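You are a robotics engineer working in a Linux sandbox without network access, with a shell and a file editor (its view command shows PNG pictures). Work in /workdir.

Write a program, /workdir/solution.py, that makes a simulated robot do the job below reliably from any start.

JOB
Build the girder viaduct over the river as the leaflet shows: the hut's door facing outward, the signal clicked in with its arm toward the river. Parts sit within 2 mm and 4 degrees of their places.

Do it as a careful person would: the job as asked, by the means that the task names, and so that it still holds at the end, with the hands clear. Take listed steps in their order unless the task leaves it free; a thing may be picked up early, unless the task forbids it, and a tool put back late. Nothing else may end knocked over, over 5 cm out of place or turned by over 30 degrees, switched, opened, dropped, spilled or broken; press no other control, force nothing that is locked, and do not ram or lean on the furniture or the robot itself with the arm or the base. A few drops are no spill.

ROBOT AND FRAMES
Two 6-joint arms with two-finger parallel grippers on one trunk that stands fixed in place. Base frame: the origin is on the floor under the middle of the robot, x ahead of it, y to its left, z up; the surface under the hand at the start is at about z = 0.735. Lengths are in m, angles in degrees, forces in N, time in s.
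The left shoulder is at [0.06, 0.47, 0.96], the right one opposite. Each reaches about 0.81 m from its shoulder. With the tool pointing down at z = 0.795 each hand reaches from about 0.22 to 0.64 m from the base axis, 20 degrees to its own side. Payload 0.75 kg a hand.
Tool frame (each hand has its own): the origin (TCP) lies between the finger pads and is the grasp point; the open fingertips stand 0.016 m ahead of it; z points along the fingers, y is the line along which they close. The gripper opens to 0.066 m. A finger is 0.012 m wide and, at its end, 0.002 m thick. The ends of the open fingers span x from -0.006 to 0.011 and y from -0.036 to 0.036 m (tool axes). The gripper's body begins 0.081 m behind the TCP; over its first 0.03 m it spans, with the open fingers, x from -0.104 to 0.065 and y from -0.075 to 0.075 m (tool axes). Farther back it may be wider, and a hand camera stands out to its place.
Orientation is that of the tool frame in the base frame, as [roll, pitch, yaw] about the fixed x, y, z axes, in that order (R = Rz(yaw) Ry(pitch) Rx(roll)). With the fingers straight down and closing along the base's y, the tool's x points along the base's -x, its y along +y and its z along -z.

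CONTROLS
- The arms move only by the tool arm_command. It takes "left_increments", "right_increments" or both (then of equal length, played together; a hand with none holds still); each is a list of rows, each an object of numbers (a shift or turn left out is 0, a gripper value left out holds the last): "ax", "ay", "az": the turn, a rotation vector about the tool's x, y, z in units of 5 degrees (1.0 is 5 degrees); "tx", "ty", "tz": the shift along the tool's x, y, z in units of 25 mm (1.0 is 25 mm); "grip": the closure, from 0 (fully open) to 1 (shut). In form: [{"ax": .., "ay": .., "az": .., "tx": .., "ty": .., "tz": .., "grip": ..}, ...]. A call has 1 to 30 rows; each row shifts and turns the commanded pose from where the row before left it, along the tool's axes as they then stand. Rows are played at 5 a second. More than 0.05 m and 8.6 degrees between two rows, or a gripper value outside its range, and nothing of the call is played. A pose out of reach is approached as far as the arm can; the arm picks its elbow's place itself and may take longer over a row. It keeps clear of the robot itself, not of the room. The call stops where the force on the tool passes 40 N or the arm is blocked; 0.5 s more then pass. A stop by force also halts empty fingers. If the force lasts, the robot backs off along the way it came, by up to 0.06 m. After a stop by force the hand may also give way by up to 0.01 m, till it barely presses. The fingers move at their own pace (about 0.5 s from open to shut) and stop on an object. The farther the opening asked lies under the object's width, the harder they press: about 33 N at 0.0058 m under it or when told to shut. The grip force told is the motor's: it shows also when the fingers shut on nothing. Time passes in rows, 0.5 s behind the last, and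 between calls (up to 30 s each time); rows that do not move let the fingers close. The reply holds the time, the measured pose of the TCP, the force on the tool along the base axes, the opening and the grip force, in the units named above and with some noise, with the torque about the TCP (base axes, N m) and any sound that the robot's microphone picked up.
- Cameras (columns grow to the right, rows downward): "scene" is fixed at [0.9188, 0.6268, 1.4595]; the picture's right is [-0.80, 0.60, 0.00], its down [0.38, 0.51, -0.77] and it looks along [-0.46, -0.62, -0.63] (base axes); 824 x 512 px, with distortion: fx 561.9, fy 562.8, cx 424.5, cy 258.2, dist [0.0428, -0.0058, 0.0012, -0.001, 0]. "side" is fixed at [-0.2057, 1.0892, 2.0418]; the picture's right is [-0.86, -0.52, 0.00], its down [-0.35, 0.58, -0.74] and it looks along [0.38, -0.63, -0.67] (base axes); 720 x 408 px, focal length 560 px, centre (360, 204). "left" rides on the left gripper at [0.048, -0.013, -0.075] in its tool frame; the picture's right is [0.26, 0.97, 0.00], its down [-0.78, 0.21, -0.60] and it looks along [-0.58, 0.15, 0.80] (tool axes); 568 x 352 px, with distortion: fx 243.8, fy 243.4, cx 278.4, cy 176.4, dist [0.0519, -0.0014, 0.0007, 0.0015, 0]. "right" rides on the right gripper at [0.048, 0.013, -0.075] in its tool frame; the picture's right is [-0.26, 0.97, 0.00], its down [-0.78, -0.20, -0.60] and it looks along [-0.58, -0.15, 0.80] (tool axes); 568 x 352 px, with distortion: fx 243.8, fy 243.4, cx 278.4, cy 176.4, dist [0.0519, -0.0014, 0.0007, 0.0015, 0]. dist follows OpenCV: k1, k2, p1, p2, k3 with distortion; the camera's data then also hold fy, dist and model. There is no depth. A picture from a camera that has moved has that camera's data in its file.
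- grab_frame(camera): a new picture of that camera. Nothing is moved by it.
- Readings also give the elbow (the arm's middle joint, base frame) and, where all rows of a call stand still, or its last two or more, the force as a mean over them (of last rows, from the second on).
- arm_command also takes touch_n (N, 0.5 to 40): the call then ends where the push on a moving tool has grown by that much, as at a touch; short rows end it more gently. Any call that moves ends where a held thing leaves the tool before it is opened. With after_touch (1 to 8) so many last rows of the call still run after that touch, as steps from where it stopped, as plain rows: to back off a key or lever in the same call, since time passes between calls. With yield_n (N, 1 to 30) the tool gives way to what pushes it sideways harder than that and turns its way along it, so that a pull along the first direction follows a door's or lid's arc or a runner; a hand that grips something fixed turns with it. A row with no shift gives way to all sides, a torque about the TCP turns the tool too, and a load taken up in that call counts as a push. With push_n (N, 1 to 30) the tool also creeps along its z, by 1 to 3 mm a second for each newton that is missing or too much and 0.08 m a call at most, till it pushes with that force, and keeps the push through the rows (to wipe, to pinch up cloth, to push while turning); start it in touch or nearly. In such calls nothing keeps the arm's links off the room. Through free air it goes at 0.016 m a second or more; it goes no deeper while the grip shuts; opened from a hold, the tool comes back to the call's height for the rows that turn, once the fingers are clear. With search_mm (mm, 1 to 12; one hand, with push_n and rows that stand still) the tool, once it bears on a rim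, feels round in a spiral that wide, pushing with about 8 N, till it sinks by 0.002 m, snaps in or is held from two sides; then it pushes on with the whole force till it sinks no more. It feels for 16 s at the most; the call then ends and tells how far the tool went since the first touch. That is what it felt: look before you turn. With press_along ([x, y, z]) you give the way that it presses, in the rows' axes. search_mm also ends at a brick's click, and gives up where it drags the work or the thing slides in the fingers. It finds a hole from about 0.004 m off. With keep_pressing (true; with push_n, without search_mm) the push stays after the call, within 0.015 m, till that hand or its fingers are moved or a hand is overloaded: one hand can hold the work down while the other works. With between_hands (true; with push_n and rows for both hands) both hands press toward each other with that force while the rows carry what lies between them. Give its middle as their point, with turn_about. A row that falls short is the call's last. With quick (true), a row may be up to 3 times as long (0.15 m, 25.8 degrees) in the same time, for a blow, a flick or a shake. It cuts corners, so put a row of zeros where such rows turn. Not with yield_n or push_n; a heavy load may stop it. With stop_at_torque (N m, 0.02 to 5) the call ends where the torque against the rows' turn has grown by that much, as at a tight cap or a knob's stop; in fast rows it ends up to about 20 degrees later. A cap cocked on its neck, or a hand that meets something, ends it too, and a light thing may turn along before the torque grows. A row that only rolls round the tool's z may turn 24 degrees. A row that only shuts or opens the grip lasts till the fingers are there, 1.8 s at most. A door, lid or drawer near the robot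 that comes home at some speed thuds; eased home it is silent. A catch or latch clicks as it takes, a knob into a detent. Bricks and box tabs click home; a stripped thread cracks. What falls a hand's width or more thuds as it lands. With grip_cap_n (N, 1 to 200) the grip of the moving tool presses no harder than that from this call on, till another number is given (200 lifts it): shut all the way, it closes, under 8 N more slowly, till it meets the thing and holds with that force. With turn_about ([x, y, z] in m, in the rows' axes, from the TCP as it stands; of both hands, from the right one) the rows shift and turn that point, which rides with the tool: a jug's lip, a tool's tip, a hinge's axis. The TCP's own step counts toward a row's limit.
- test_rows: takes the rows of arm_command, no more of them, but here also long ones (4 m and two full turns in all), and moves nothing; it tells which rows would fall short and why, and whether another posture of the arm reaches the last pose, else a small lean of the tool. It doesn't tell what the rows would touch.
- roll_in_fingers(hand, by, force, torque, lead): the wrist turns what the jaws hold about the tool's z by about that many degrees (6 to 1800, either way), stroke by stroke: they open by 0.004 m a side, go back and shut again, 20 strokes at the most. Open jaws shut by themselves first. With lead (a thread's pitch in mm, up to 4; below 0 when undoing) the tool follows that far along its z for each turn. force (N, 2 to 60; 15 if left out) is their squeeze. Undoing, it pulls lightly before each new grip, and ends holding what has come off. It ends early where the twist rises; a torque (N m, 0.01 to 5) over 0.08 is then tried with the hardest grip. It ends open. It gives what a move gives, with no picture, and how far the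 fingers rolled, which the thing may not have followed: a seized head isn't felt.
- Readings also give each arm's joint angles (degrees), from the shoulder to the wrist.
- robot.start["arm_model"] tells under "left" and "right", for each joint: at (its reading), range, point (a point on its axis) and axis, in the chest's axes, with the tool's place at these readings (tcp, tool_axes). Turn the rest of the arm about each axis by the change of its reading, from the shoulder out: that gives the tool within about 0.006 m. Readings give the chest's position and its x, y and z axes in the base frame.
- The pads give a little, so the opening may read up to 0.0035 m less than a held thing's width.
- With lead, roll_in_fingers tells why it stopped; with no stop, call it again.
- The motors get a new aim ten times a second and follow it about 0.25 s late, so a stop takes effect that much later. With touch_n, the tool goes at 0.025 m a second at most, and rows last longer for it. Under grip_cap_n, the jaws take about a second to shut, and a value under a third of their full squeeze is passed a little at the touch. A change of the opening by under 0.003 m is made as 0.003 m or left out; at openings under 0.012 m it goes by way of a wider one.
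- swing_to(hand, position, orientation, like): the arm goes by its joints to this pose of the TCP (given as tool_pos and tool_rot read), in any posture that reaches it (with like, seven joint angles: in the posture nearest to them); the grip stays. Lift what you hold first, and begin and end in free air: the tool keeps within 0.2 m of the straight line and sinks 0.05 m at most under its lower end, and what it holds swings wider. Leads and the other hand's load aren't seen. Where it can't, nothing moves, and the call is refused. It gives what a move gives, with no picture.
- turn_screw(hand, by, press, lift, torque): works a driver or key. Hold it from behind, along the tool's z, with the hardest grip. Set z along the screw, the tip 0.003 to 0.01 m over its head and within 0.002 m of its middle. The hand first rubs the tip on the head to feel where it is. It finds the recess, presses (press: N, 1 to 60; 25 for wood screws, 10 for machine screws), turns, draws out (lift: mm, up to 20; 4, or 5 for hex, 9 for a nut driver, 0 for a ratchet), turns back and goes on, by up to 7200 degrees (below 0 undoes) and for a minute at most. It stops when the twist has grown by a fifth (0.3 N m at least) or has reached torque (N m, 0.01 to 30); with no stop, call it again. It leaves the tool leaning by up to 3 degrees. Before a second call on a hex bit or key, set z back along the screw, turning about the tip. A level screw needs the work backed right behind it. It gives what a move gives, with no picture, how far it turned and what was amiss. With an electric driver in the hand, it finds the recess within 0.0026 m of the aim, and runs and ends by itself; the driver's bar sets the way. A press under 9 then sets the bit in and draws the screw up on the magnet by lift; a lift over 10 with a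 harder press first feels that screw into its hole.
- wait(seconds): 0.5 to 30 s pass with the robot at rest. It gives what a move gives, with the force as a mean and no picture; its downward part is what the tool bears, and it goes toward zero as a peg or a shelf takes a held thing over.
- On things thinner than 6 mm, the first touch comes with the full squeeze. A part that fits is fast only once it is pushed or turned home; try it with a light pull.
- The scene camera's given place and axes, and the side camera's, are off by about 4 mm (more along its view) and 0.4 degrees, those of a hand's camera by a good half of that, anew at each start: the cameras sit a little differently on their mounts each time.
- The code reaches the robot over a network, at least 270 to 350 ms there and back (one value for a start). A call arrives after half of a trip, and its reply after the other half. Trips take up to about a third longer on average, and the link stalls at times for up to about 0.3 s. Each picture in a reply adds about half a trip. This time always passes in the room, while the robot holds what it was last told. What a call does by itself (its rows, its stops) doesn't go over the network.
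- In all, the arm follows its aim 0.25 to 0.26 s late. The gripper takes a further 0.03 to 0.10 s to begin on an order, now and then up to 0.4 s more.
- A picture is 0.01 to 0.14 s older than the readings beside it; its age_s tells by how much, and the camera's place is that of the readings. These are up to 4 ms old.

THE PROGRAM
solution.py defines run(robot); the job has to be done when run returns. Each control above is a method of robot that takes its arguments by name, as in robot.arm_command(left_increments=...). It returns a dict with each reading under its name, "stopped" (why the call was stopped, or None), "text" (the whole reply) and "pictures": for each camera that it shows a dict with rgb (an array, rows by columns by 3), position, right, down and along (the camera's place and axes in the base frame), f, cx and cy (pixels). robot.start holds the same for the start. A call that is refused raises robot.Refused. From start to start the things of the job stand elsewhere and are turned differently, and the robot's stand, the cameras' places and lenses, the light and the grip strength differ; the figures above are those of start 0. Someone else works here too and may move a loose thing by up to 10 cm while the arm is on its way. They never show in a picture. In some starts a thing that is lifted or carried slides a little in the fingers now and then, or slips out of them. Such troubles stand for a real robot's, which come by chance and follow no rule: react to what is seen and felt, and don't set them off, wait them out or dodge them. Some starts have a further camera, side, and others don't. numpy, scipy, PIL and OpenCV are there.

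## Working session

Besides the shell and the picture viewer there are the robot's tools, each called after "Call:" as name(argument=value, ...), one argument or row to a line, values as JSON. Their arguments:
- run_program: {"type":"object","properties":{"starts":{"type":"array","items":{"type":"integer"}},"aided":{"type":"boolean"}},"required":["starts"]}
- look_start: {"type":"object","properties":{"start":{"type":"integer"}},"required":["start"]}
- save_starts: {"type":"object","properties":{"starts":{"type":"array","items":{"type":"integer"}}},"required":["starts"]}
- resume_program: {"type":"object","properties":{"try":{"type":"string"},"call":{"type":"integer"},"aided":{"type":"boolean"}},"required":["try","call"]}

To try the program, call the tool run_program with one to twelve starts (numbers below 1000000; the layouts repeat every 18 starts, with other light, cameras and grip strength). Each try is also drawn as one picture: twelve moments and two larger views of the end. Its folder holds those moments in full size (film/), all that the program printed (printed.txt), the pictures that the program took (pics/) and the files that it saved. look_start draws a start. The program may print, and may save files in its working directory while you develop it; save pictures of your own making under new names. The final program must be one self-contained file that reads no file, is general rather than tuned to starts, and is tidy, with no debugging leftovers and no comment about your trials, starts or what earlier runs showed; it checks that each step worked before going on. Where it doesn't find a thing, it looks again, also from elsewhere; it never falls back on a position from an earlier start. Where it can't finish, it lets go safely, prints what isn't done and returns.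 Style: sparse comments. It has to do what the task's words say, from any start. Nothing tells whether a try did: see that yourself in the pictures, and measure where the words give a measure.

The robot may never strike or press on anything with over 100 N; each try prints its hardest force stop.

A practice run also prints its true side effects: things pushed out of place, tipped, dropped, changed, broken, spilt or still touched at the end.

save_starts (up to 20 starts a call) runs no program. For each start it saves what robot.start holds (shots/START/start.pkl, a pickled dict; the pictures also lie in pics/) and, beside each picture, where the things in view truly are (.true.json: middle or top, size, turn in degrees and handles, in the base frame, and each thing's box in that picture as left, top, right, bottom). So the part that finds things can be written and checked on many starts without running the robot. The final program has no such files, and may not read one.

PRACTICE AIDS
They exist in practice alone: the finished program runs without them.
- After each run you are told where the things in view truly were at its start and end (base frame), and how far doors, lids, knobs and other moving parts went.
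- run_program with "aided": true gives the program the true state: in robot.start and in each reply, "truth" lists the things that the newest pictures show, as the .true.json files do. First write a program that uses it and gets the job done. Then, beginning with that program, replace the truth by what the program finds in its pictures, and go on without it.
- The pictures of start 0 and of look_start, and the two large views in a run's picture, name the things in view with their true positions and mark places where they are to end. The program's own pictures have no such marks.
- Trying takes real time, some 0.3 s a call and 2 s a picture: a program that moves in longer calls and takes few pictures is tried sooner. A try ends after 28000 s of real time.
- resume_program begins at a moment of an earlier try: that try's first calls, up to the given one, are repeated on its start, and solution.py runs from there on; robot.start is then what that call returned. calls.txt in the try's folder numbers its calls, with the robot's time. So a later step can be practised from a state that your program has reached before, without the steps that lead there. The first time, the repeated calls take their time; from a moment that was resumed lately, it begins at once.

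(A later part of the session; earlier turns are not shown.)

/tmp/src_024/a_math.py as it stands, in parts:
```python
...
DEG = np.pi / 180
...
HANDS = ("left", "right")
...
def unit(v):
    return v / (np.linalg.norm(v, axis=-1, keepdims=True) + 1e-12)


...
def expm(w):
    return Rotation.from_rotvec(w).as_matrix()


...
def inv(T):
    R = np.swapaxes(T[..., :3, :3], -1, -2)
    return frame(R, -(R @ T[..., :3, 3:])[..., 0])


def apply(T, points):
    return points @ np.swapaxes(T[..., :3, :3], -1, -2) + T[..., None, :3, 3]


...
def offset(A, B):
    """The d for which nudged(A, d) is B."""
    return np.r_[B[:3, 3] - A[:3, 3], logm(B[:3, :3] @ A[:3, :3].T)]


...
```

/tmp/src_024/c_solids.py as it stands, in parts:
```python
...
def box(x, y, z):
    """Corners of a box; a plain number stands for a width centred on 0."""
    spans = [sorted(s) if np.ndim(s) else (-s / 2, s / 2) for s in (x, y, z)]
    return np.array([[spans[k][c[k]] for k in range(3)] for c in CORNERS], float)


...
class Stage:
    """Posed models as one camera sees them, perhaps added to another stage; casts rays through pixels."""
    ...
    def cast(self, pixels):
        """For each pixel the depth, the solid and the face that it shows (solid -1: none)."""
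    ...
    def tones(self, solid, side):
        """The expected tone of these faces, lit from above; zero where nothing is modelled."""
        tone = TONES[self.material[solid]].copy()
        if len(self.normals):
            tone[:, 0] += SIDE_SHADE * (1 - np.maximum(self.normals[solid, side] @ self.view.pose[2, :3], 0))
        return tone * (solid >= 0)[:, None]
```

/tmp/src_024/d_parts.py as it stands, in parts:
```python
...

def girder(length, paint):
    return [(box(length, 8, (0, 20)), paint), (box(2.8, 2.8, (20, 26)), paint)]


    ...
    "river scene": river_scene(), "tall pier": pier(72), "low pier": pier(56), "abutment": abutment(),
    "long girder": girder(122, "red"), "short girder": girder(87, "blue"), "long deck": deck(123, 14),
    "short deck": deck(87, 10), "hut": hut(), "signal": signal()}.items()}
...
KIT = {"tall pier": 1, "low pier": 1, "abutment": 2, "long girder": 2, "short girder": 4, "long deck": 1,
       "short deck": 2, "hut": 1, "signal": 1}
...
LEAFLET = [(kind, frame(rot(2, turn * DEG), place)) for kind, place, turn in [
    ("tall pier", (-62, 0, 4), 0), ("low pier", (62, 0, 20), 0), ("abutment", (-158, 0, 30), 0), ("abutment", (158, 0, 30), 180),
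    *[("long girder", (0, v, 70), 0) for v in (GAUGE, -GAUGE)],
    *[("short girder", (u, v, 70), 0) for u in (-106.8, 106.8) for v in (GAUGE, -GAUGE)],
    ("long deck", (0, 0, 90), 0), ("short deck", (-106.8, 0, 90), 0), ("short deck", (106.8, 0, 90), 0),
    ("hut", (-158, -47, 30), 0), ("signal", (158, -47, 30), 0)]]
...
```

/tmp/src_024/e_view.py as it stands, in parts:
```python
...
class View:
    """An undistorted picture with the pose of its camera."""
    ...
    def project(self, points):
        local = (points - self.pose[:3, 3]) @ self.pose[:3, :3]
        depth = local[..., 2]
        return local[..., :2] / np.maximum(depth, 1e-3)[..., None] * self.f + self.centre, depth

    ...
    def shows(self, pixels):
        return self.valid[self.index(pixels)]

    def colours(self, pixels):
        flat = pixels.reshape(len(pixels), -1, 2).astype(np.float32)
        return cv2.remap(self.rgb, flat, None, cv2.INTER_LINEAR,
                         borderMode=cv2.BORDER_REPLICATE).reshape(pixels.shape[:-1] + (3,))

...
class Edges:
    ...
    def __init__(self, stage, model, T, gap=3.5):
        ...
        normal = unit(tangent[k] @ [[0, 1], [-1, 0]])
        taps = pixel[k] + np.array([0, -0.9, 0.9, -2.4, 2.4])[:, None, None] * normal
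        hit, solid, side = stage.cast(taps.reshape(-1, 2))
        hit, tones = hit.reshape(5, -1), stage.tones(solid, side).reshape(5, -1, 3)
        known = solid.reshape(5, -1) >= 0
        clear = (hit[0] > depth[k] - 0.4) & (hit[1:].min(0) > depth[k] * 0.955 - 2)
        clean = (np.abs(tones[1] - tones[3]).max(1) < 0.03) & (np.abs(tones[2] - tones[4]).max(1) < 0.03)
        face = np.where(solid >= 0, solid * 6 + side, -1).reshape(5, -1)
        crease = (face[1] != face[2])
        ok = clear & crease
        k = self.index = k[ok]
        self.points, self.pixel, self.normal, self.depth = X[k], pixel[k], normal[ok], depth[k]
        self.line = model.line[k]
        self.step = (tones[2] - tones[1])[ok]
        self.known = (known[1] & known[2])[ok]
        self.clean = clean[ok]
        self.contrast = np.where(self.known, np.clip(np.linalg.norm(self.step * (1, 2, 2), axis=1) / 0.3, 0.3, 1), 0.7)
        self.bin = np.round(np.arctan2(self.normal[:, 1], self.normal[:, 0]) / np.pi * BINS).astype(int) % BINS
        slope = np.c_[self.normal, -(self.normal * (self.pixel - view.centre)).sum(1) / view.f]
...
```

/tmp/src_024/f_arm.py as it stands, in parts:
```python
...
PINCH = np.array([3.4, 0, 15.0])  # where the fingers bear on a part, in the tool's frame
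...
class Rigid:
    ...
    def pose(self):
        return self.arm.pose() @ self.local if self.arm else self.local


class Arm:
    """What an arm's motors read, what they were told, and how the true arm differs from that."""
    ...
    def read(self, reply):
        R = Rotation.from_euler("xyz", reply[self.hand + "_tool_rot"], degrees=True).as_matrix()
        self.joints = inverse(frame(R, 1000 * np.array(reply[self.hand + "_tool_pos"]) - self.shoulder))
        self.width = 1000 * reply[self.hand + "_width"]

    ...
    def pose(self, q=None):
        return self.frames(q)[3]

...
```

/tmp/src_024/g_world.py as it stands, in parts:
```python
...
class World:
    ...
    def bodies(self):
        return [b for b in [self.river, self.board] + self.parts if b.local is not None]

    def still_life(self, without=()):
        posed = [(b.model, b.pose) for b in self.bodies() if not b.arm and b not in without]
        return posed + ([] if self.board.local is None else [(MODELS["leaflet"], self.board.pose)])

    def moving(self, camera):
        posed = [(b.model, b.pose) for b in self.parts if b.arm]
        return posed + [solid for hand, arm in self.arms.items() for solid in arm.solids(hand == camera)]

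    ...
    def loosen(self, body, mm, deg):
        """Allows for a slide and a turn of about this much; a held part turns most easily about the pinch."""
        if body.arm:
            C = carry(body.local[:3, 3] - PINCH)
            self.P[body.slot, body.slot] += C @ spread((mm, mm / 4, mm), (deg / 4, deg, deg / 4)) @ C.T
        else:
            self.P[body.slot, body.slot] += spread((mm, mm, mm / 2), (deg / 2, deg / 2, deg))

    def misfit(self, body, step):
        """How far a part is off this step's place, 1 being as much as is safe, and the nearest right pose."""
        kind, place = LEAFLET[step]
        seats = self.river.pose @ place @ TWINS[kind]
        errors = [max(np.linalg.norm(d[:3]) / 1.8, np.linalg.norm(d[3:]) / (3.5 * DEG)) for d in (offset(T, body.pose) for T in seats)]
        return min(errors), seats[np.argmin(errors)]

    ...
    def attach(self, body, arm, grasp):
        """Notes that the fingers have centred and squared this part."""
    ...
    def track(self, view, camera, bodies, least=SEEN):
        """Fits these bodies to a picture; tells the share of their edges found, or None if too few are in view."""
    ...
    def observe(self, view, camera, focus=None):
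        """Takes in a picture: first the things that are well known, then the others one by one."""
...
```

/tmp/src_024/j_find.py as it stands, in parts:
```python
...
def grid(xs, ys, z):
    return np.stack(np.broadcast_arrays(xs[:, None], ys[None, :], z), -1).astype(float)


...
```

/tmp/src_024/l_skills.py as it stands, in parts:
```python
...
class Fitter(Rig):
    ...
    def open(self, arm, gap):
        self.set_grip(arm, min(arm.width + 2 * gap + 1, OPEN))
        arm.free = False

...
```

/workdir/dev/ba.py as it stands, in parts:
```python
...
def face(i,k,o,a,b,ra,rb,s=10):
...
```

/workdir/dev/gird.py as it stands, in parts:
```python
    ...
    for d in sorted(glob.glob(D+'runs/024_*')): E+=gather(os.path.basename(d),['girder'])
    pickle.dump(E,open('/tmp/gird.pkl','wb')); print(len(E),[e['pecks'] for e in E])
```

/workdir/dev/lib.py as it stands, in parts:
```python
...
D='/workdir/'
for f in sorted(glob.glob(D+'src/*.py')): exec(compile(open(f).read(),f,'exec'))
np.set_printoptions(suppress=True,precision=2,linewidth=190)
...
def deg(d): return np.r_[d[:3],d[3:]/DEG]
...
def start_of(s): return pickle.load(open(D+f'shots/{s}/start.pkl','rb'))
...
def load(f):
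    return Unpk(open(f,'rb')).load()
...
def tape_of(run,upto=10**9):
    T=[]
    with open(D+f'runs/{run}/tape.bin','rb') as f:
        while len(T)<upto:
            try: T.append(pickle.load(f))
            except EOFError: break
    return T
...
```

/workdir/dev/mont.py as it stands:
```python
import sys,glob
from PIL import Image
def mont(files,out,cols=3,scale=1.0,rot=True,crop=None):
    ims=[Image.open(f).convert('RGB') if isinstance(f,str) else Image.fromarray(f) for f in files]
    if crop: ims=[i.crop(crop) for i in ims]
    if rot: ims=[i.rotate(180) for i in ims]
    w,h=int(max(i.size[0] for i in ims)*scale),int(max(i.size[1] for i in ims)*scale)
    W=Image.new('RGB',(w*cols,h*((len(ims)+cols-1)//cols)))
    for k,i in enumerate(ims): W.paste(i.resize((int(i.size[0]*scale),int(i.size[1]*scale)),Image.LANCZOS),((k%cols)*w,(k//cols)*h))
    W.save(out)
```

View /tmp/v.png

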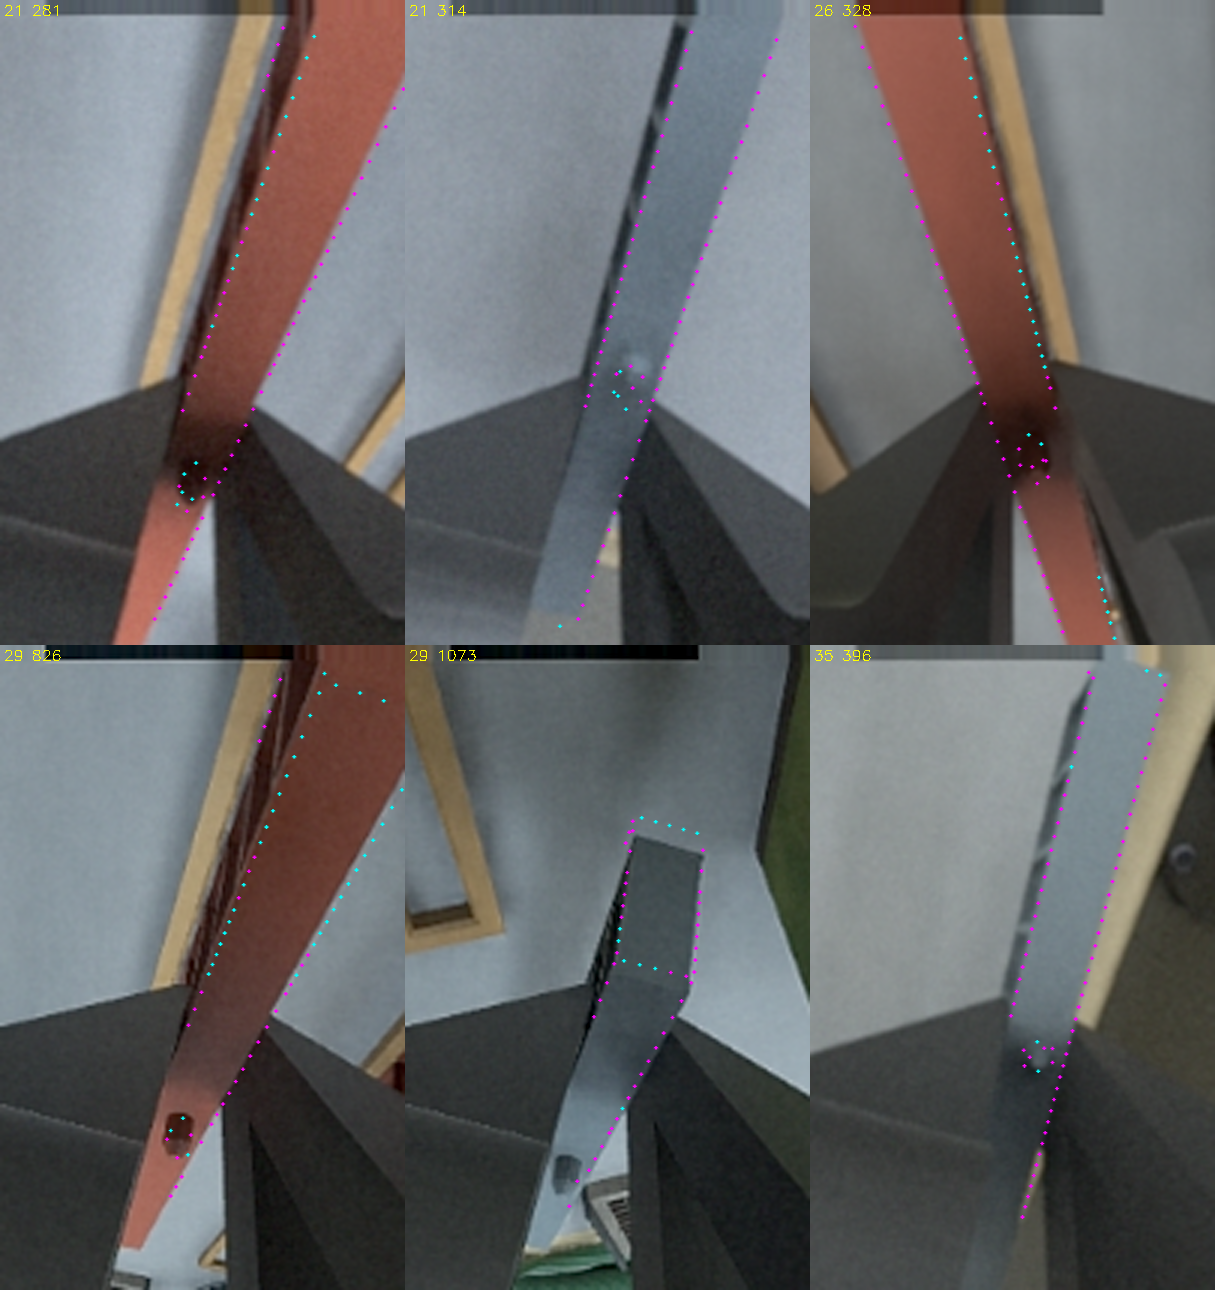

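```bash
cd /workdir; cat > /tmp/g3.py <<'E'
exec(open('/workdir/dev/lib.py').read())
LOG=lambda *a:None
# rectified side faces of built girders from verify views
import re
out=[]
for run in ['024_start21','024_start26','024_start31','024_start33','024_start35','024_start28','024_start29']:
    L=[l.split(None,3) for l in open(D+f'runs/{run}/log.txt')]; L=[(int(p[0]),p[3].strip()) for p in L if len(p)==4 and p[0].isdigit()]
    c0=[c for c,t in L if t=='dumped s10'][0]; c1=[c for c,t in L if t=='dumped s15'][0]
    w=load(D+f'runs/{run}/s15.pkl').world; T=tape_of(run)
    for i,(n,k,r,_) in enumerate(T,1):
        if i<150: continue
        if n!='grab_frame': w.read(r); continue
        cam=k['camera']
        if cam not in HANDS: continue
        P=w.cameras[cam].pose
        for b in w.parts:
            if 'girder' in b.kind and i>[c for c,t in L if t=='dumped s%d'%(b.step+1)][0]-8:
                e=(inv(b.pose)@P)[:3,3]; d=np.linalg.norm(e); near=np.sign((inv(w.river.pose)@b.pose)[1,3])==np.sign((inv(w.river.pose)@P)[1,3])
                if near and abs(e[1])/d>0.6 and d<230:
                    v=View(r['pictures'][cam],P); px,dep=v.project(apply(b.pose,np.array([(-40,0,10),(40,0,10.)])))
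                    if v.shows(px).all() and (px[:,1]<165).all() and (dep>0).all(): out.append((d,run,i,b.kind,b.step,px.mean(0),v.rgb.astype(np.float16)))
out.sort(key=lambda o:o[0]); print([(int(o[0]),o[1][-2:],o[2],o[3][0]) for o in out[:30]])
pickle.dump(out[:30],open('/tmp/side.pkl','wb'))
E
python /tmp/g3.py
```

```text
[(122, '35', 974, 's'), (139, '26', 728, 's'), (152, '28', 818, 's'), (152, '35', 984, 's'), (153, '21', 672, 's'), (156, '33', 365, 'l'), (160, '26', 785, 's'), (228, '29', 1371, 's')]
```

```bash
cd /workdir; python - <<'E'
import pickle,cv2,numpy as np
O=pickle.load(open('/tmp/side.pkl','rb')); ims=[]
for d,run,i,kind,step,c,rgb in O[:6]:
    rgb=np.pad(rgb.astype(np.float32),((100,100),(150,150),(0,0))); x,y=(c+(150,100)).astype(int)
    im=cv2.resize(rgb[y-50:y+50,x-105:x+105],None,fx=3,fy=3,interpolation=cv2.INTER_CUBIC); im=(255*(im.clip(0,255)/255)**.6).astype(np.uint8)
    cv2.putText(im,run[-2:]+' %d'%i,(3,15),0,.5,(255,255,0)); ims.append(im)
cv2.imwrite('/tmp/v.png',np.vstack([np.hstack(ims[k:k+2]) for k in (0,2,4)])[...,::-1])
E
cat src/b_tones.py
```

```text
# ---------------------------------------------------------------- materials

COLOURS = {  # as they look from above, beside a mat of this grey
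    "mat": (128, 133, 140), "wood": (140, 110, 77), "card": (200, 198, 188), "grass": (118, 138, 77),
    "bush": (93, 121, 74), "water": (75, 114, 125), "plaster": (204, 201, 193), "mud": (66, 59, 56),
    "stone": (150, 143, 118), "cap": (180, 175, 158), "red": (175, 84, 66), "blue": (108, 124, 137),
    "ballast": (104, 102, 98), "sleeper": (64, 54, 50), "rail": (150, 145, 135), "iron": (62, 66, 70),
    "black": (42, 41, 40), "brick": (150, 86, 68), "slate": (70, 74, 75), "door": (72, 104, 78),
    "white": (220, 218, 214), "finger": (62, 62, 62), "table": (196, 176, 132),
}
MATERIALS = list(COLOURS)
SIDE_SHADE = -0.7


def tone_of(rgb):
    """Log brightness, redness and blueness: differences of these hardly depend on the light."""
    r, g, b = np.moveaxis(np.log(np.maximum(rgb, 0) + np.float32(10)), -1, 0)
    return np.stack([0.3 * r + 0.5 * g + 0.2 * b, r - g, b - g], -1)


TONES = tone_of(np.array(list(COLOURS.values()), float))
```

View /tmp/v.png

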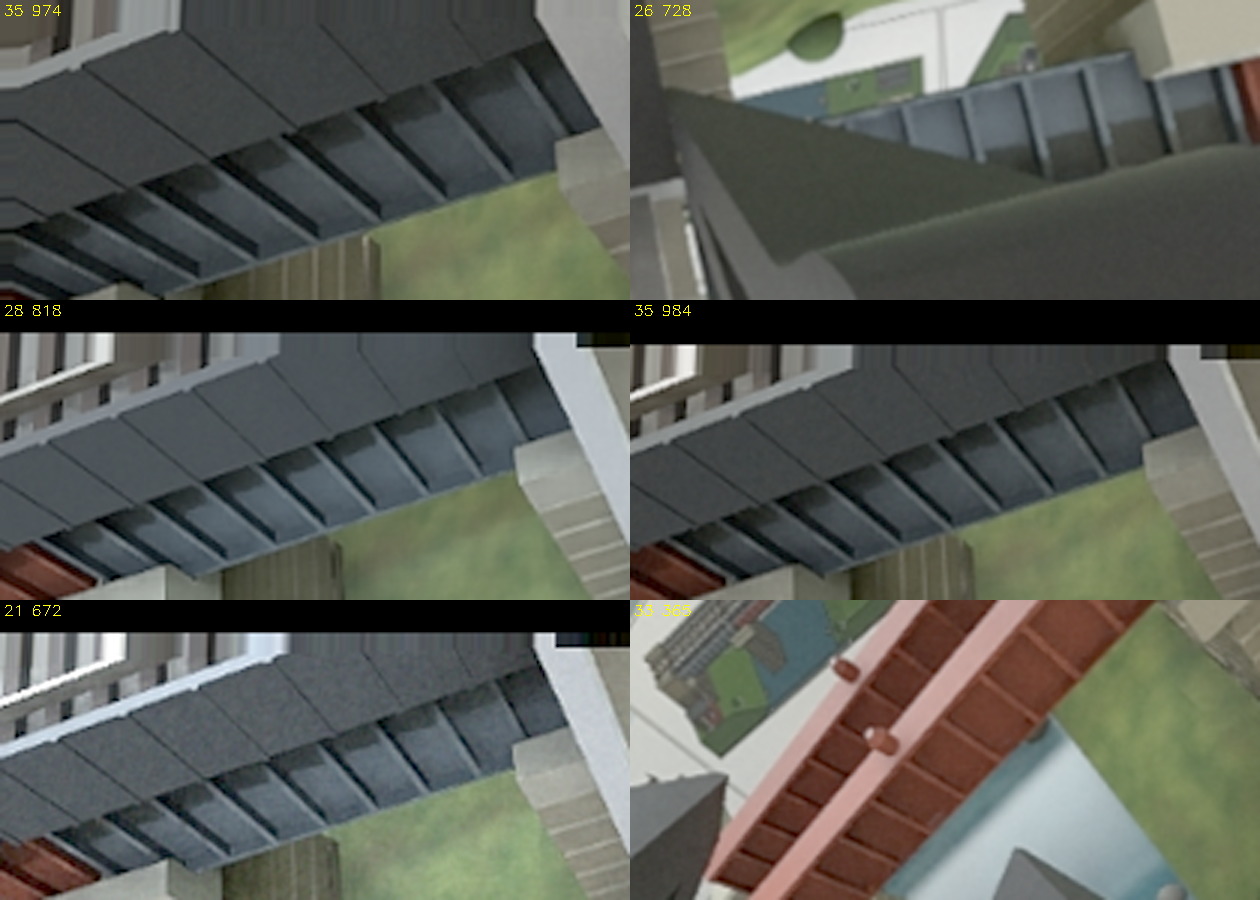

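```bash
cd /workdir; cat > /tmp/g4.py <<'E'
exec(open('/workdir/dev/lib.py').read())
LOG=lambda *a:None
ims=[]
for run,i,dump in [('024_start35',974,'s14'),('024_start28',818,'s14'),('024_start33',365,'s6'),('024_start21',672,'s14')]:
    w=load(D+f'runs/{run}/{dump}.pkl').world; T=tape_of(run,i); w.read(T[i-2][2]); cam=T[i-1][1]['camera']; v=View(T[i-1][2]['pictures'][cam])
    w.track(v,cam,[b for b in w.bodies() if not b.arm and (b.step is not None or b.kind not in KIT) and b.kind!='signal']); v.pose=w.cameras[cam].pose
    for b in w.parts:
        if 'girder' in b.kind and b.step is not None:
            S=w.misfit(b,b.step)[1]; e=(inv(S)@v.pose)[:3,3]; near=np.sign((inv(w.river.pose)@b.pose)[1,3])==np.sign((inv(w.river.pose)@v.pose)[1,3])
            if near and np.linalg.norm(e)<170:
                P=grid(np.arange(-65,65,.1),np.sign(e[1])*4,np.arange(28,-4,-.1)).reshape(1300,320,3).transpose(1,0,2)
                im=v.colours(v.project(apply(S,P))[0]); im=(255*(im.clip(0,255)/255)**.6).astype(np.uint8)[30:310].copy()
                for x in range(-60,61,10): cv2.line(im,(650+10*x,268),(650+10*x,280),(255,255,0),1)
                for z in (0,20): cv2.line(im,(0,250-10*z),(1300,250-10*z),(255,255,0),1) if 0 else [cv2.circle(im,(x,250-10*z),1,(255,255,0),-1) for x in range(0,1300,50)]
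                cv2.putText(im,'%s %d %s %s'%(run[-2:],i,b.kind,e.round()),(3,15),0,.5,(255,255,0)); ims.append(im)
print(len(ims)); cv2.imwrite('/tmp/v.png',np.vstack(ims[:5])[...,::-1])
E
python /tmp/g4.py
```

```text
Traceback (most recent call last):
  File "/tmp/g4.py", line 11, in <module>
    P=grid(np.arange(-65,65,.1),np.sign(e[1])*4,np.arange(28,-4,-.1)).reshape(1300,320,3).transpose(1,0,2)
      ~~~~^^^^^^^^^^^^^^^^^^^^^^^^^^^^^^^^^^^^^^^^^^^^^^^^^^^^^^^^^^^
  File "/workdir/src/j_find.py", line 6, in grid
    return np.stack(np.broadcast_arrays(xs[:, None], ys[None, :], z), -1).astype(float)
                                                     ~~^^^^^^^^^
IndexError: invalid index to scalar variable.
```

View /tmp/v.png

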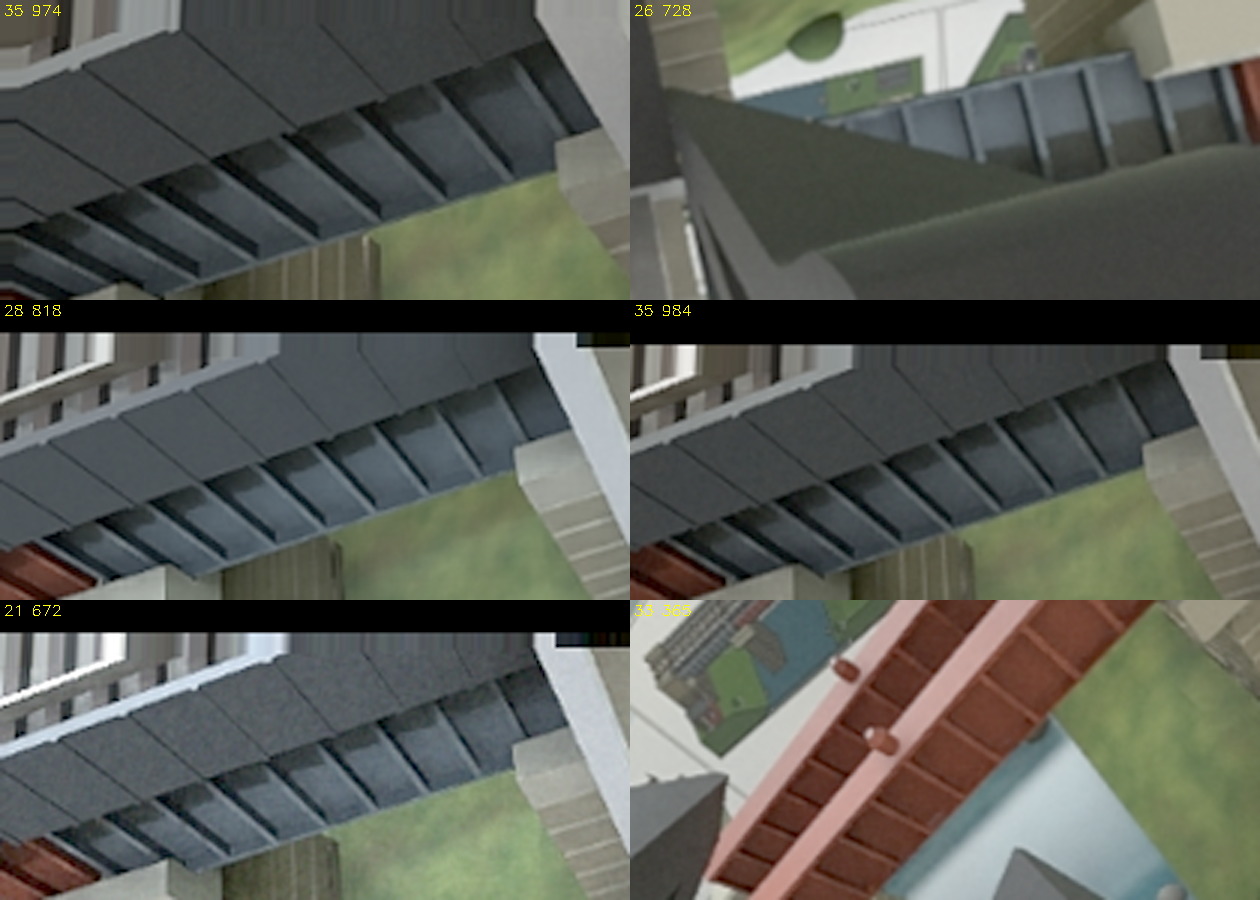

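```bash
cd /workdir; sed -i 's/P=grid(np.arange(-65,65,.1),np.sign(e\[1\])\*4,np.arange(28,-4,-.1)).reshape(1300,320,3).transpose(1,0,2)/P=grid(np.arange(-65,65,.1),np.arange(28,-4,-.1),np.sign(e[1])*4)[...,[0,2,1]].transpose(1,0,2)/' /tmp/g4.py; python /tmp/g4.py
```

```text
4
```

View /tmp/v.png

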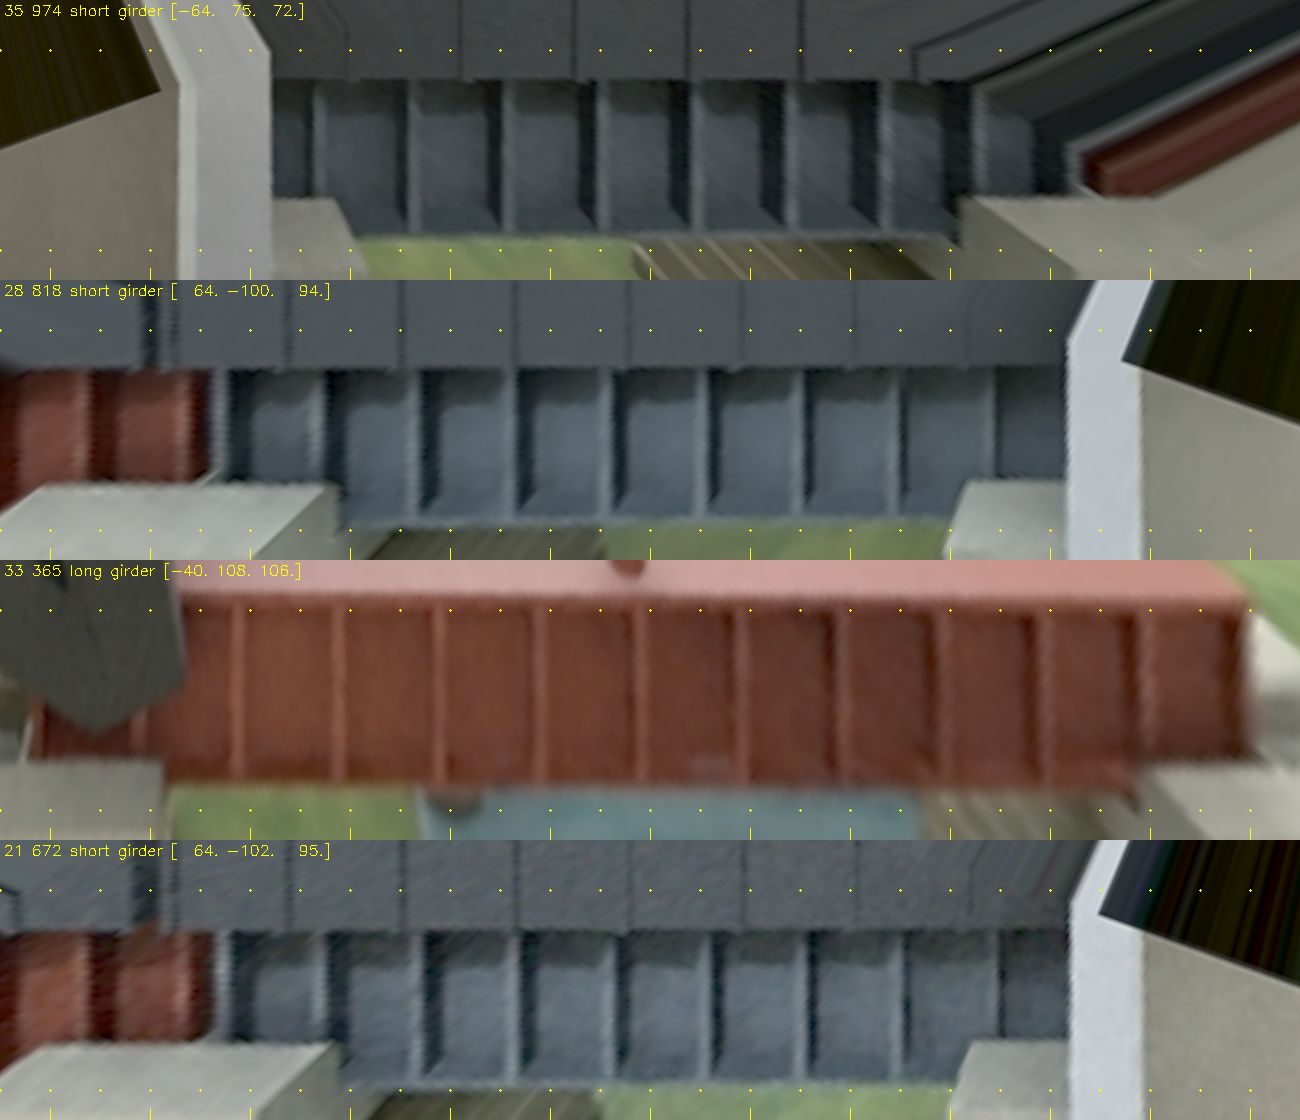

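```bash
cd /workdir; cat > /tmp/g5.py <<'E'
exec(open('/workdir/dev/lib.py').read())
LOG=lambda *a:None
out=[]
for run in ['024_start21','024_start26','024_start31','024_start33','024_start28','024_start35','024_start18']:
    L=[l.split(None,3) for l in open(D+f'runs/{run}/log.txt')]; L=[(int(p[0]),p[3].strip()) for p in L if len(p)==4 and p[0].isdigit()]
    T=tape_of(run); dumps={t.split()[1]:c for c,t in L if t.startswith('dumped')}
    for K in range(5,11):
        w=load(D+f'runs/{run}/s{K}.pkl').world; c=dumps['s%d'%K]; nxt=dumps['s%d'%(K+1)]
        for i in range(c-9,min(nxt,c+25)):
            n,k,r,_=T[i-1]
            if n!='grab_frame' or k['camera'] not in HANDS or T[i-2][0]!='wait': continue
            w.read(T[i-2][2]); cam=k['camera']; v=View(r['pictures'][cam])
            sh=w.track(v,cam,[b for b in w.bodies() if not b.arm and (b.step is not None and 'girder' not in b.kind or b.kind not in KIT)]); v.pose=w.cameras[cam].pose
            if not sh or sh<.6: continue
            stage=Stage(v,w.still_life()+w.moving(cam))
            for b in w.parts:
                if 'girder' in b.kind and b.step is not None and (i>c-5 or b.step!=K-1):
                    S=w.misfit(b,b.step)[1]; e=(inv(S)@v.pose)[:3,3]; s=np.sign(e[1]); d=np.hypot(abs(e[1])-4,e[2]-10)
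                    if np.linalg.norm(e)>230 or abs(e[1])<12: continue
                    xs=np.arange(-28,28,.5); pts=apply(S,np.array([(x,s*4,z) for x in xs for z in (1,19)])); px,dep=v.project(pts)
                    ok=(v.shows(px)&(stage.cast(px)[0]>dep-2)).reshape(-1,2).all(1)
                    if ok.sum()<50: continue
                    el=np.arctan2(e[2]-10,abs(e[1])-4); n_=np.array([0,-s*np.sin(el),np.cos(el)]); t=np.arange(22,-16,-.1)
                    P=np.array([0,s*4,10])+xs[ok][None,:,None]*np.array([1,0,0])+t[:,None,None]*n_
                    prof=np.median(v.colours(v.project(apply(S,P))[0]),1)
                    def where(y,z):
                        a=np.array([0,y*s,z])-e*(0,1,1); c0=np.array([0,s*4,10])-e*(0,1,1); return a@n_*np.linalg.norm(c0)/(a@unit(c0))
                    out.append((el/DEG,np.linalg.norm(e),run[-2:],i,prof,[where(-4,20),where(4,20),where(4,0)]))
pickle.dump(out,open('/tmp/prof.pkl','wb')); print(len(out),sorted(int(o[0]) for o in out))
E
python /tmp/g5.py; cat > /tmp/g6.py <<'E'
import pickle,cv2,numpy as np
O=sorted(pickle.load(open('/tmp/prof.pkl','rb')),key=lambda o:o[0]); O=[O[int(k)] for k in np.linspace(0,len(O)-1,min(len(O),26))]; cols=[]
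for el,d,run,i,p,m in O:
    im=np.repeat((255*(p.clip(0,255)/255)**.6).astype(np.uint8)[:,None],50,1).repeat(2,0).copy()
    for t in m: y=int((22-t)*20); cv2.line(im,(0,y),(14,y),(255,255,0),1)
    cv2.putText(im,'%d'%el,(3,15),0,.5,(255,255,0)); cv2.putText(im,'%d'%d,(3,32),0,.45,(255,255,0)); cols.append(im)
cv2.imwrite('/tmp/v.png',np.hstack(cols)[...,::-1])
E
python /tmp/g6.py
```

```text
138 [46, 48, 48, 55, 55, 59, 62, 62, 62, 62, 62, 62, 62, 63, 63, 64, 65, 65, 65, 65, 66, 66, 66, 66, 66, 67, 67, 68, 68, 68, 69, 69, 69, 69, 69, 69, 70, 70, 70, 70, 71, 71, 71, 71, 71, 71, 71, 71, 71, 72, 72, 72, 72, 72, 72, 72, 72, 73, 73, 73, 73, 73, 74, 74, 74, 74, 74, 74, 74, 74, 74, 75, 76, 77, 77, 77, 77, 77, 77, 79, 79, 79, 79, 79, 79, 79, 80, 80, 80, 80, 80, 80, 80, 80, 80, 81, 81, 81, 81, 81, 81, 81, 81, 81, 81, 82, 82, 83, 83, 83, 83, 83, 83, 83, 83, 83, 83, 84, 84, 84, 84, 84, 84, 84, 84, 84, 84, 85, 85, 85, 85, 85, 85, 85, 85, 85, 85, 86]
```

View /tmp/v.png

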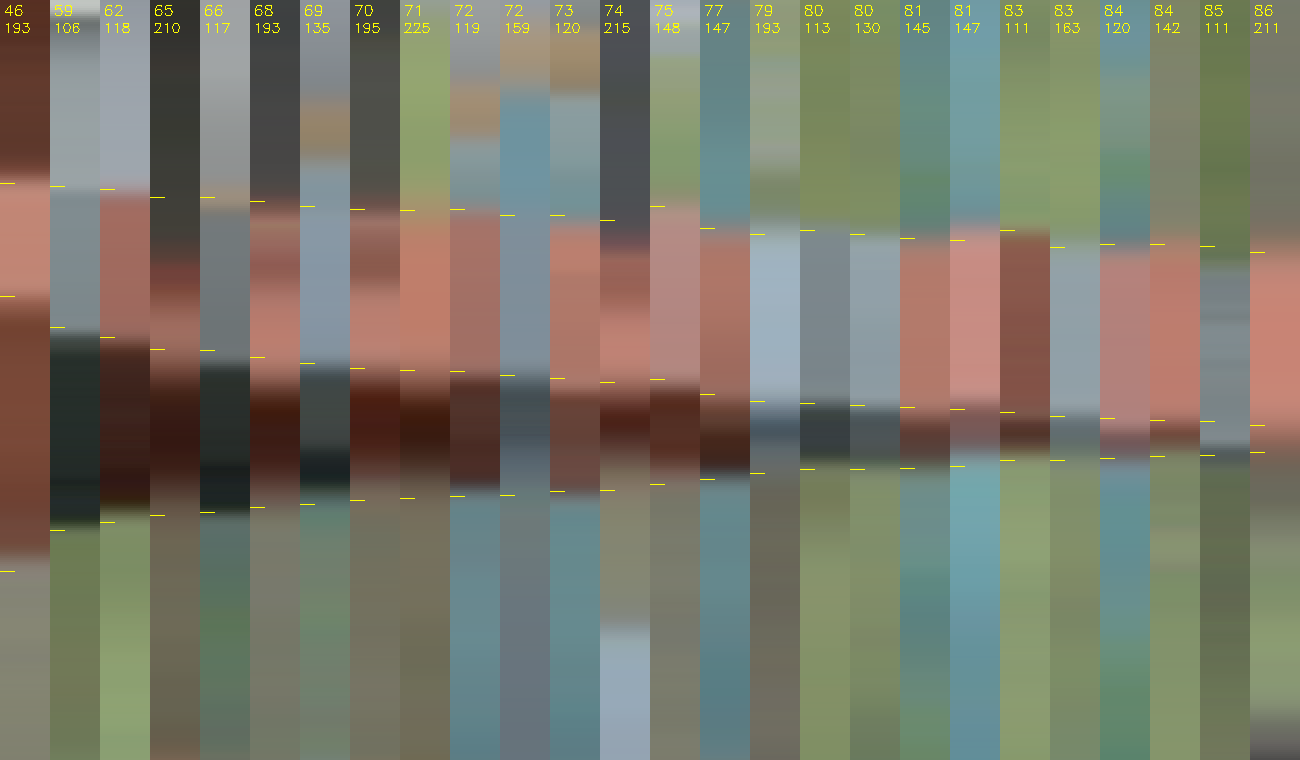

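```bash
cd /workdir
grep -n "MODELS\[\|\.model" src/j_find.py | cut -c1-170
cat > /tmp/g7.py <<'E'
import sys,glob,pickle,re
src=sys.argv[1]; part=int(sys.argv[2]); patch=sys.argv[3] if len(sys.argv)>3 else ''
exec(open('/workdir/dev/lib.py').read().replace("D+'src/*.py'","src+'/*.py'"))
LOG=lambda *a:None
ATT=None; L0=(1,1.5); L1=(.5,2); L2=(1,3); L3=(.6,2.5)
exec(patch)
E=pickle.load(open('/tmp/gird.pkl','rb'))[part::2]; R=[]
for e in E:
    rig=load(D+f"runs/{e['run']}/{e['dump']}.pkl"); w=rig.world; arm=w.arms[e['hand']]; kind,place=LEAFLET[e['step']]
    a2=Arm(e['hand'],start_of(0)); a2.bias=arm.bias; a2.base=arm.base; a2.shoulder=arm.shoulder; a2.read([t for t in e['tape'] if t[0]==e['shut']][0][3])
    body=min([b for b in w.parts if b.kind==kind and b.step is None],key=lambda b:np.linalg.norm((inv(b.pose)@a2.pose())[1:3,3]-(0,25))+0.2*abs((inv(b.pose)@a2.pose())[0,3]))
    k_=0; looks=[]
    for i,n,k,r in e['tape']:
        if i>e['done']: break
        if n!='grab_frame': w.read(r)
        else:
            v=View(r['pictures'][k['camera']]); cam=k['camera']
            if i<e['shut']: w.loosen(body,*L0); w.observe(v,cam,body); hover=body.support
            else:
                if cam==e['hand']: w.loosen(body,*(L1,L2,L3)[min(k_,2)]); k_+=1
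                b0=body.local; w.observe(v,cam,body); looks.append((cam==e['hand'],body.support or 0,deg(offset(b0,body.local))))
                last=deg(offset(w.misfit(body,e['step'])[1],body.pose))
        if i==e['shut']:
            G=inv(body.pose)@arm.pose(); s=np.sign(G[1,1]); yaw=np.cross(G[:3,1],(0,s,0)); G[:3,:3]=expm(yaw)@G[:3,:3]; G[1,3]-=apply(G,PINCH[None])[0,1]
            w.attach(body,arm,G)
    R.append((e['run'][-2:],e['shut'],kind[0],e['hand'][0],e['pecks'],hover,last,looks))
pickle.dump(R,open('/tmp/g7_%d.pkl'%part,'wb'))
E
cat > /tmp/g7.sh <<'E'
export OMP_NUM_THREADS=1 OPENBLAS_NUM_THREADS=1
python /tmp/g7.py $1 0 "$2" & python /tmp/g7.py $1 1 "$2"; wait
python - <<'P'
import pickle,numpy as np,os
np.set_printoptions(suppress=True,precision=2,linewidth=190)
R=sorted(pickle.load(open('/tmp/g7_0.pkl','rb'))+pickle.load(open('/tmp/g7_1.pkl','rb')),key=lambda r:r[:2])
rms=lambda a:np.sqrt(np.mean(np.square(a),0))
for k in 'ls':
    S=[r for r in R if r[2]==k]; sg=np.array([[1,1,1,1,1,1] if r[3]=='l' else [1,-1,1,-1,1,-1] for r in S])
    print(k,'seat miss rms (across, along, pitch, yaw)',rms([r[6][[0,1,3,5]] for r in S]),'median abs',np.median(np.abs([r[6][[0,1,3,5]] for r in S]),0),'hover %.2f'%np.mean([r[5] or 0 for r in S]))
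    M=np.array([r[7][0][2] for r in S])*sg; print('   first look moved mean',M.mean(0),'rms',rms(M))
    for own in (True,False):
        Q=[l for r in S for l in r[7][1:] if l[0]==own]
        if Q: print('   own' if own else '   spot',len(Q),'support %.2f min %.2f'%(np.mean([l[1] for l in Q]),min(l[1] for l in Q)),'moved rms',rms([l[2] for l in Q]))
if os.environ.get('V'):
    for r in R: print(*r[:5],r[6].round(1))
P
E
time bash /tmp/g7.sh /tmp/src_024
```

```text
18:    model = MODELS["river scene"]
103:                                   for m in np.unique(MODELS[kind].skin_material)], 0))
145:        model, evidence, crowd = MODELS[kind], self.evidence(kind), self.filled * (self.seen > 0)
192:        model = MODELS[kind]
239:            (MODELS[a.kind].inside(apply(inv(a.pose) @ b.pose, FILLING[b.kind][:200])) >= 0).mean() > 0.15 for a, b in pairs)Traceback (most recent call last):
  File "/tmp/g7.py", line 21, in <module>
    b0=body.local; w.observe(v,cam,body); looks.append((cam==e['hand'],body.support or 0,deg(offset(b0,body.local))))
                   ~~~~~~~~~^^^^^^^^^^^^
  File "/tmp/src_024/g_world.py", line 248, in observe
    self.question(view, camera, b, b is focus)
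    ~~~~~~~~~~~~~^^^^^^^^^^^^^^^^^^^^^^^^^^^^^
  File "/tmp/src_024/g_world.py", line 255, in question
    odd = self.rethink(view, camera, body, body.local, 0.15 - keenly * (0.05 if built else 0.1))
  File "/tmp/src_024/g_world.py", line 272, in rethink
    LOG("   rethought", body.kind, body.step, before[2], body.support, degs(offset(before[1], body.local))) if better else None  #dev
                                                                       ^^^^
NameError: name 'degs' is not defined. Did you mean: 'deg'?
Traceback (most recent call last):
  File "/tmp/g7.py", line 21, in <module>
    b0=body.local; w.observe(v,cam,body); looks.append((cam==e['hand'],body.support or 0,deg(offset(b0,body.local))))
                   ~~~~~~~~~^^^^^^^^^^^^
  File "/tmp/src_024/g_world.py", line 248, in observe
    self.question(view, camera, b, b is focus)
    ~~~~~~~~~~~~~^^^^^^^^^^^^^^^^^^^^^^^^^^^^^
  File "/tmp/src_024/g_world.py", line 255, in question
    odd = self.rethink(view, camera, body, body.local, 0.15 - keenly * (0.05 if built else 0.1))
  File "/tmp/src_024/g_world.py", line 272, in rethink
    LOG("   rethought", body.kind, body.step, before[2], body.support, degs(offset(before[1], body.local))) if better else None  #dev
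                                                                       ^^^^
NameError: name 'degs' is not defined. Did you mean: 'deg'?
Traceback (most recent call last):
  File "<stdin>", line 3, in <module>
FileNotFoundError: [Errno 2] No such file or directory: '/tmp/g7_0.pkl'

real	0m25.067s
user	0m40.889s
sys	0m1.252s
```

```bash
cd /workdir; echo 'def degs(d): return " ".join("%.1f" % x for x in np.r_[d[:3], d[3:] / DEG])' >> dev/lib.py; time bash /tmp/g7.sh /tmp/src_024
python - <<'E'
import sys; sys.path.insert(0,"dev"); from ed import sub
sub("b_tones.py",'''"blue": (108, 124, 137),
    "ballast"''','''"blue": (108, 124, 137),
    "dark red": (126, 60, 48), "dark blue": (78, 89, 99), "ballast"''')
sub("d_parts.py",'''def girder(length, paint):
    return [(box(length, 8, (0, 20)), paint), (box(2.8, 2.8, (20, 26)), paint)]
''','''def girder(length, paint, bays):
    ribs = np.linspace(0.6 - length / 2, length / 2 - 0.6, bays + 1)
    webs = [(box((a + 0.6, b - 0.6), 7.04, (0.02, 18.8)), "dark " + paint) for a, b in zip(ribs, ribs[1:])]
    return [(box(length, 8, (18.8, 20)), paint), (box(length, 7, (0, 18.8)), paint), (box(2.8, 2.8, (20, 26)), paint)] + webs
''')
sub("d_parts.py",'girder(122, "red"), "short girder": girder(87, "blue")','girder(122, "red", 12), "short girder": girder(87, "blue", 9)')
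sub("e_view.py",'''        crease = (face[1] != face[2])
        ok = clear & crease
''','''        planes = np.c_[stage.normals.reshape(-1, 3), stage.offsets.ravel() / 40][face[1:3]]
        flush = known[1] & known[2] & (np.abs(planes[0] - planes[1]).max(1) < 0.02)
        faint = (tones[1] == tones[2]).all(1) | (40 * np.abs(planes[0, :, 3]) < 0.3 * depth[k])
        ok = clear & (face[1] != face[2]) & ~(flush & faint)
''')
E
time bash /tmp/g7.sh /workdir/src
```

```text
l seat miss rms (across, along, pitch, yaw) [0.72 0.95 0.97 0.23] median abs [0.5  0.86 0.42 0.13] hover 0.75
   first look moved mean [ 0.25  0.05 -0.38 -0.58  0.19 -0.2 ] rms [1.   0.4  0.6  1.29 0.95 0.49]
   own 81 support 0.71 min 0.62 moved rms [0.73 0.28 1.02 0.71 1.31 0.27]
   spot 17 support 0.68 min 0.56 moved rms [1.45 1.19 2.5  2.87 2.13 0.88]
s seat miss rms (across, along, pitch, yaw) [0.78 1.21 1.82 0.34] median abs [0.49 0.87 0.62 0.21] hover 0.77
   first look moved mean [-0.07  0.21 -0.08 -0.83  0.03 -0.06] rms [1.09 0.38 0.67 1.26 1.04 0.38]
   own 178 support 0.74 min 0.63 moved rms [0.54 0.22 0.47 0.6  1.35 0.34]
   spot 45 support 0.71 min 0.64 moved rms [0.39 0.37 0.59 0.82 0.7  0.56]
l seat miss rms (across, along, pitch, yaw) [0.77 2.17 2.09 0.8 ] median abs [0.59 0.76 0.72 0.27] hover 0.76
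   first look moved mean [ 0.25 -0.16 -0.28 -0.54  0.11 -0.16] rms [1.07 0.66 1.46 1.18 1.55 0.62]
   own 81 support 0.69 min 0.56 moved rms [0.74 0.31 1.06 0.54 1.52 0.41]
   spot 17 support 0.66 min 0.60 moved rms [2.07 1.47 4.32 1.74 3.46 1.15]
s seat miss rms (across, along, pitch, yaw) [0.67 1.56 1.17 0.31] median abs [0.55 0.93 0.69 0.23] hover 0.78
   first look moved mean [ 0.1  -0.07 -0.54 -0.36  0.36 -0.11] rms [0.88 0.31 1.05 0.93 1.32 0.41]
   own 178 support 0.74 min 0.62 moved rms [0.75 0.31 0.56 0.63 1.21 0.3 ]
   spot 45 support 0.71 min 0.63 moved rms [0.9  0.72 1.19 1.05 1.15 0.52]
real	1m34.069s
user	2m38.879s
sys	0m1.183s

real	2m12.474s
user	3m9.245s
sys	0m1.171s
```

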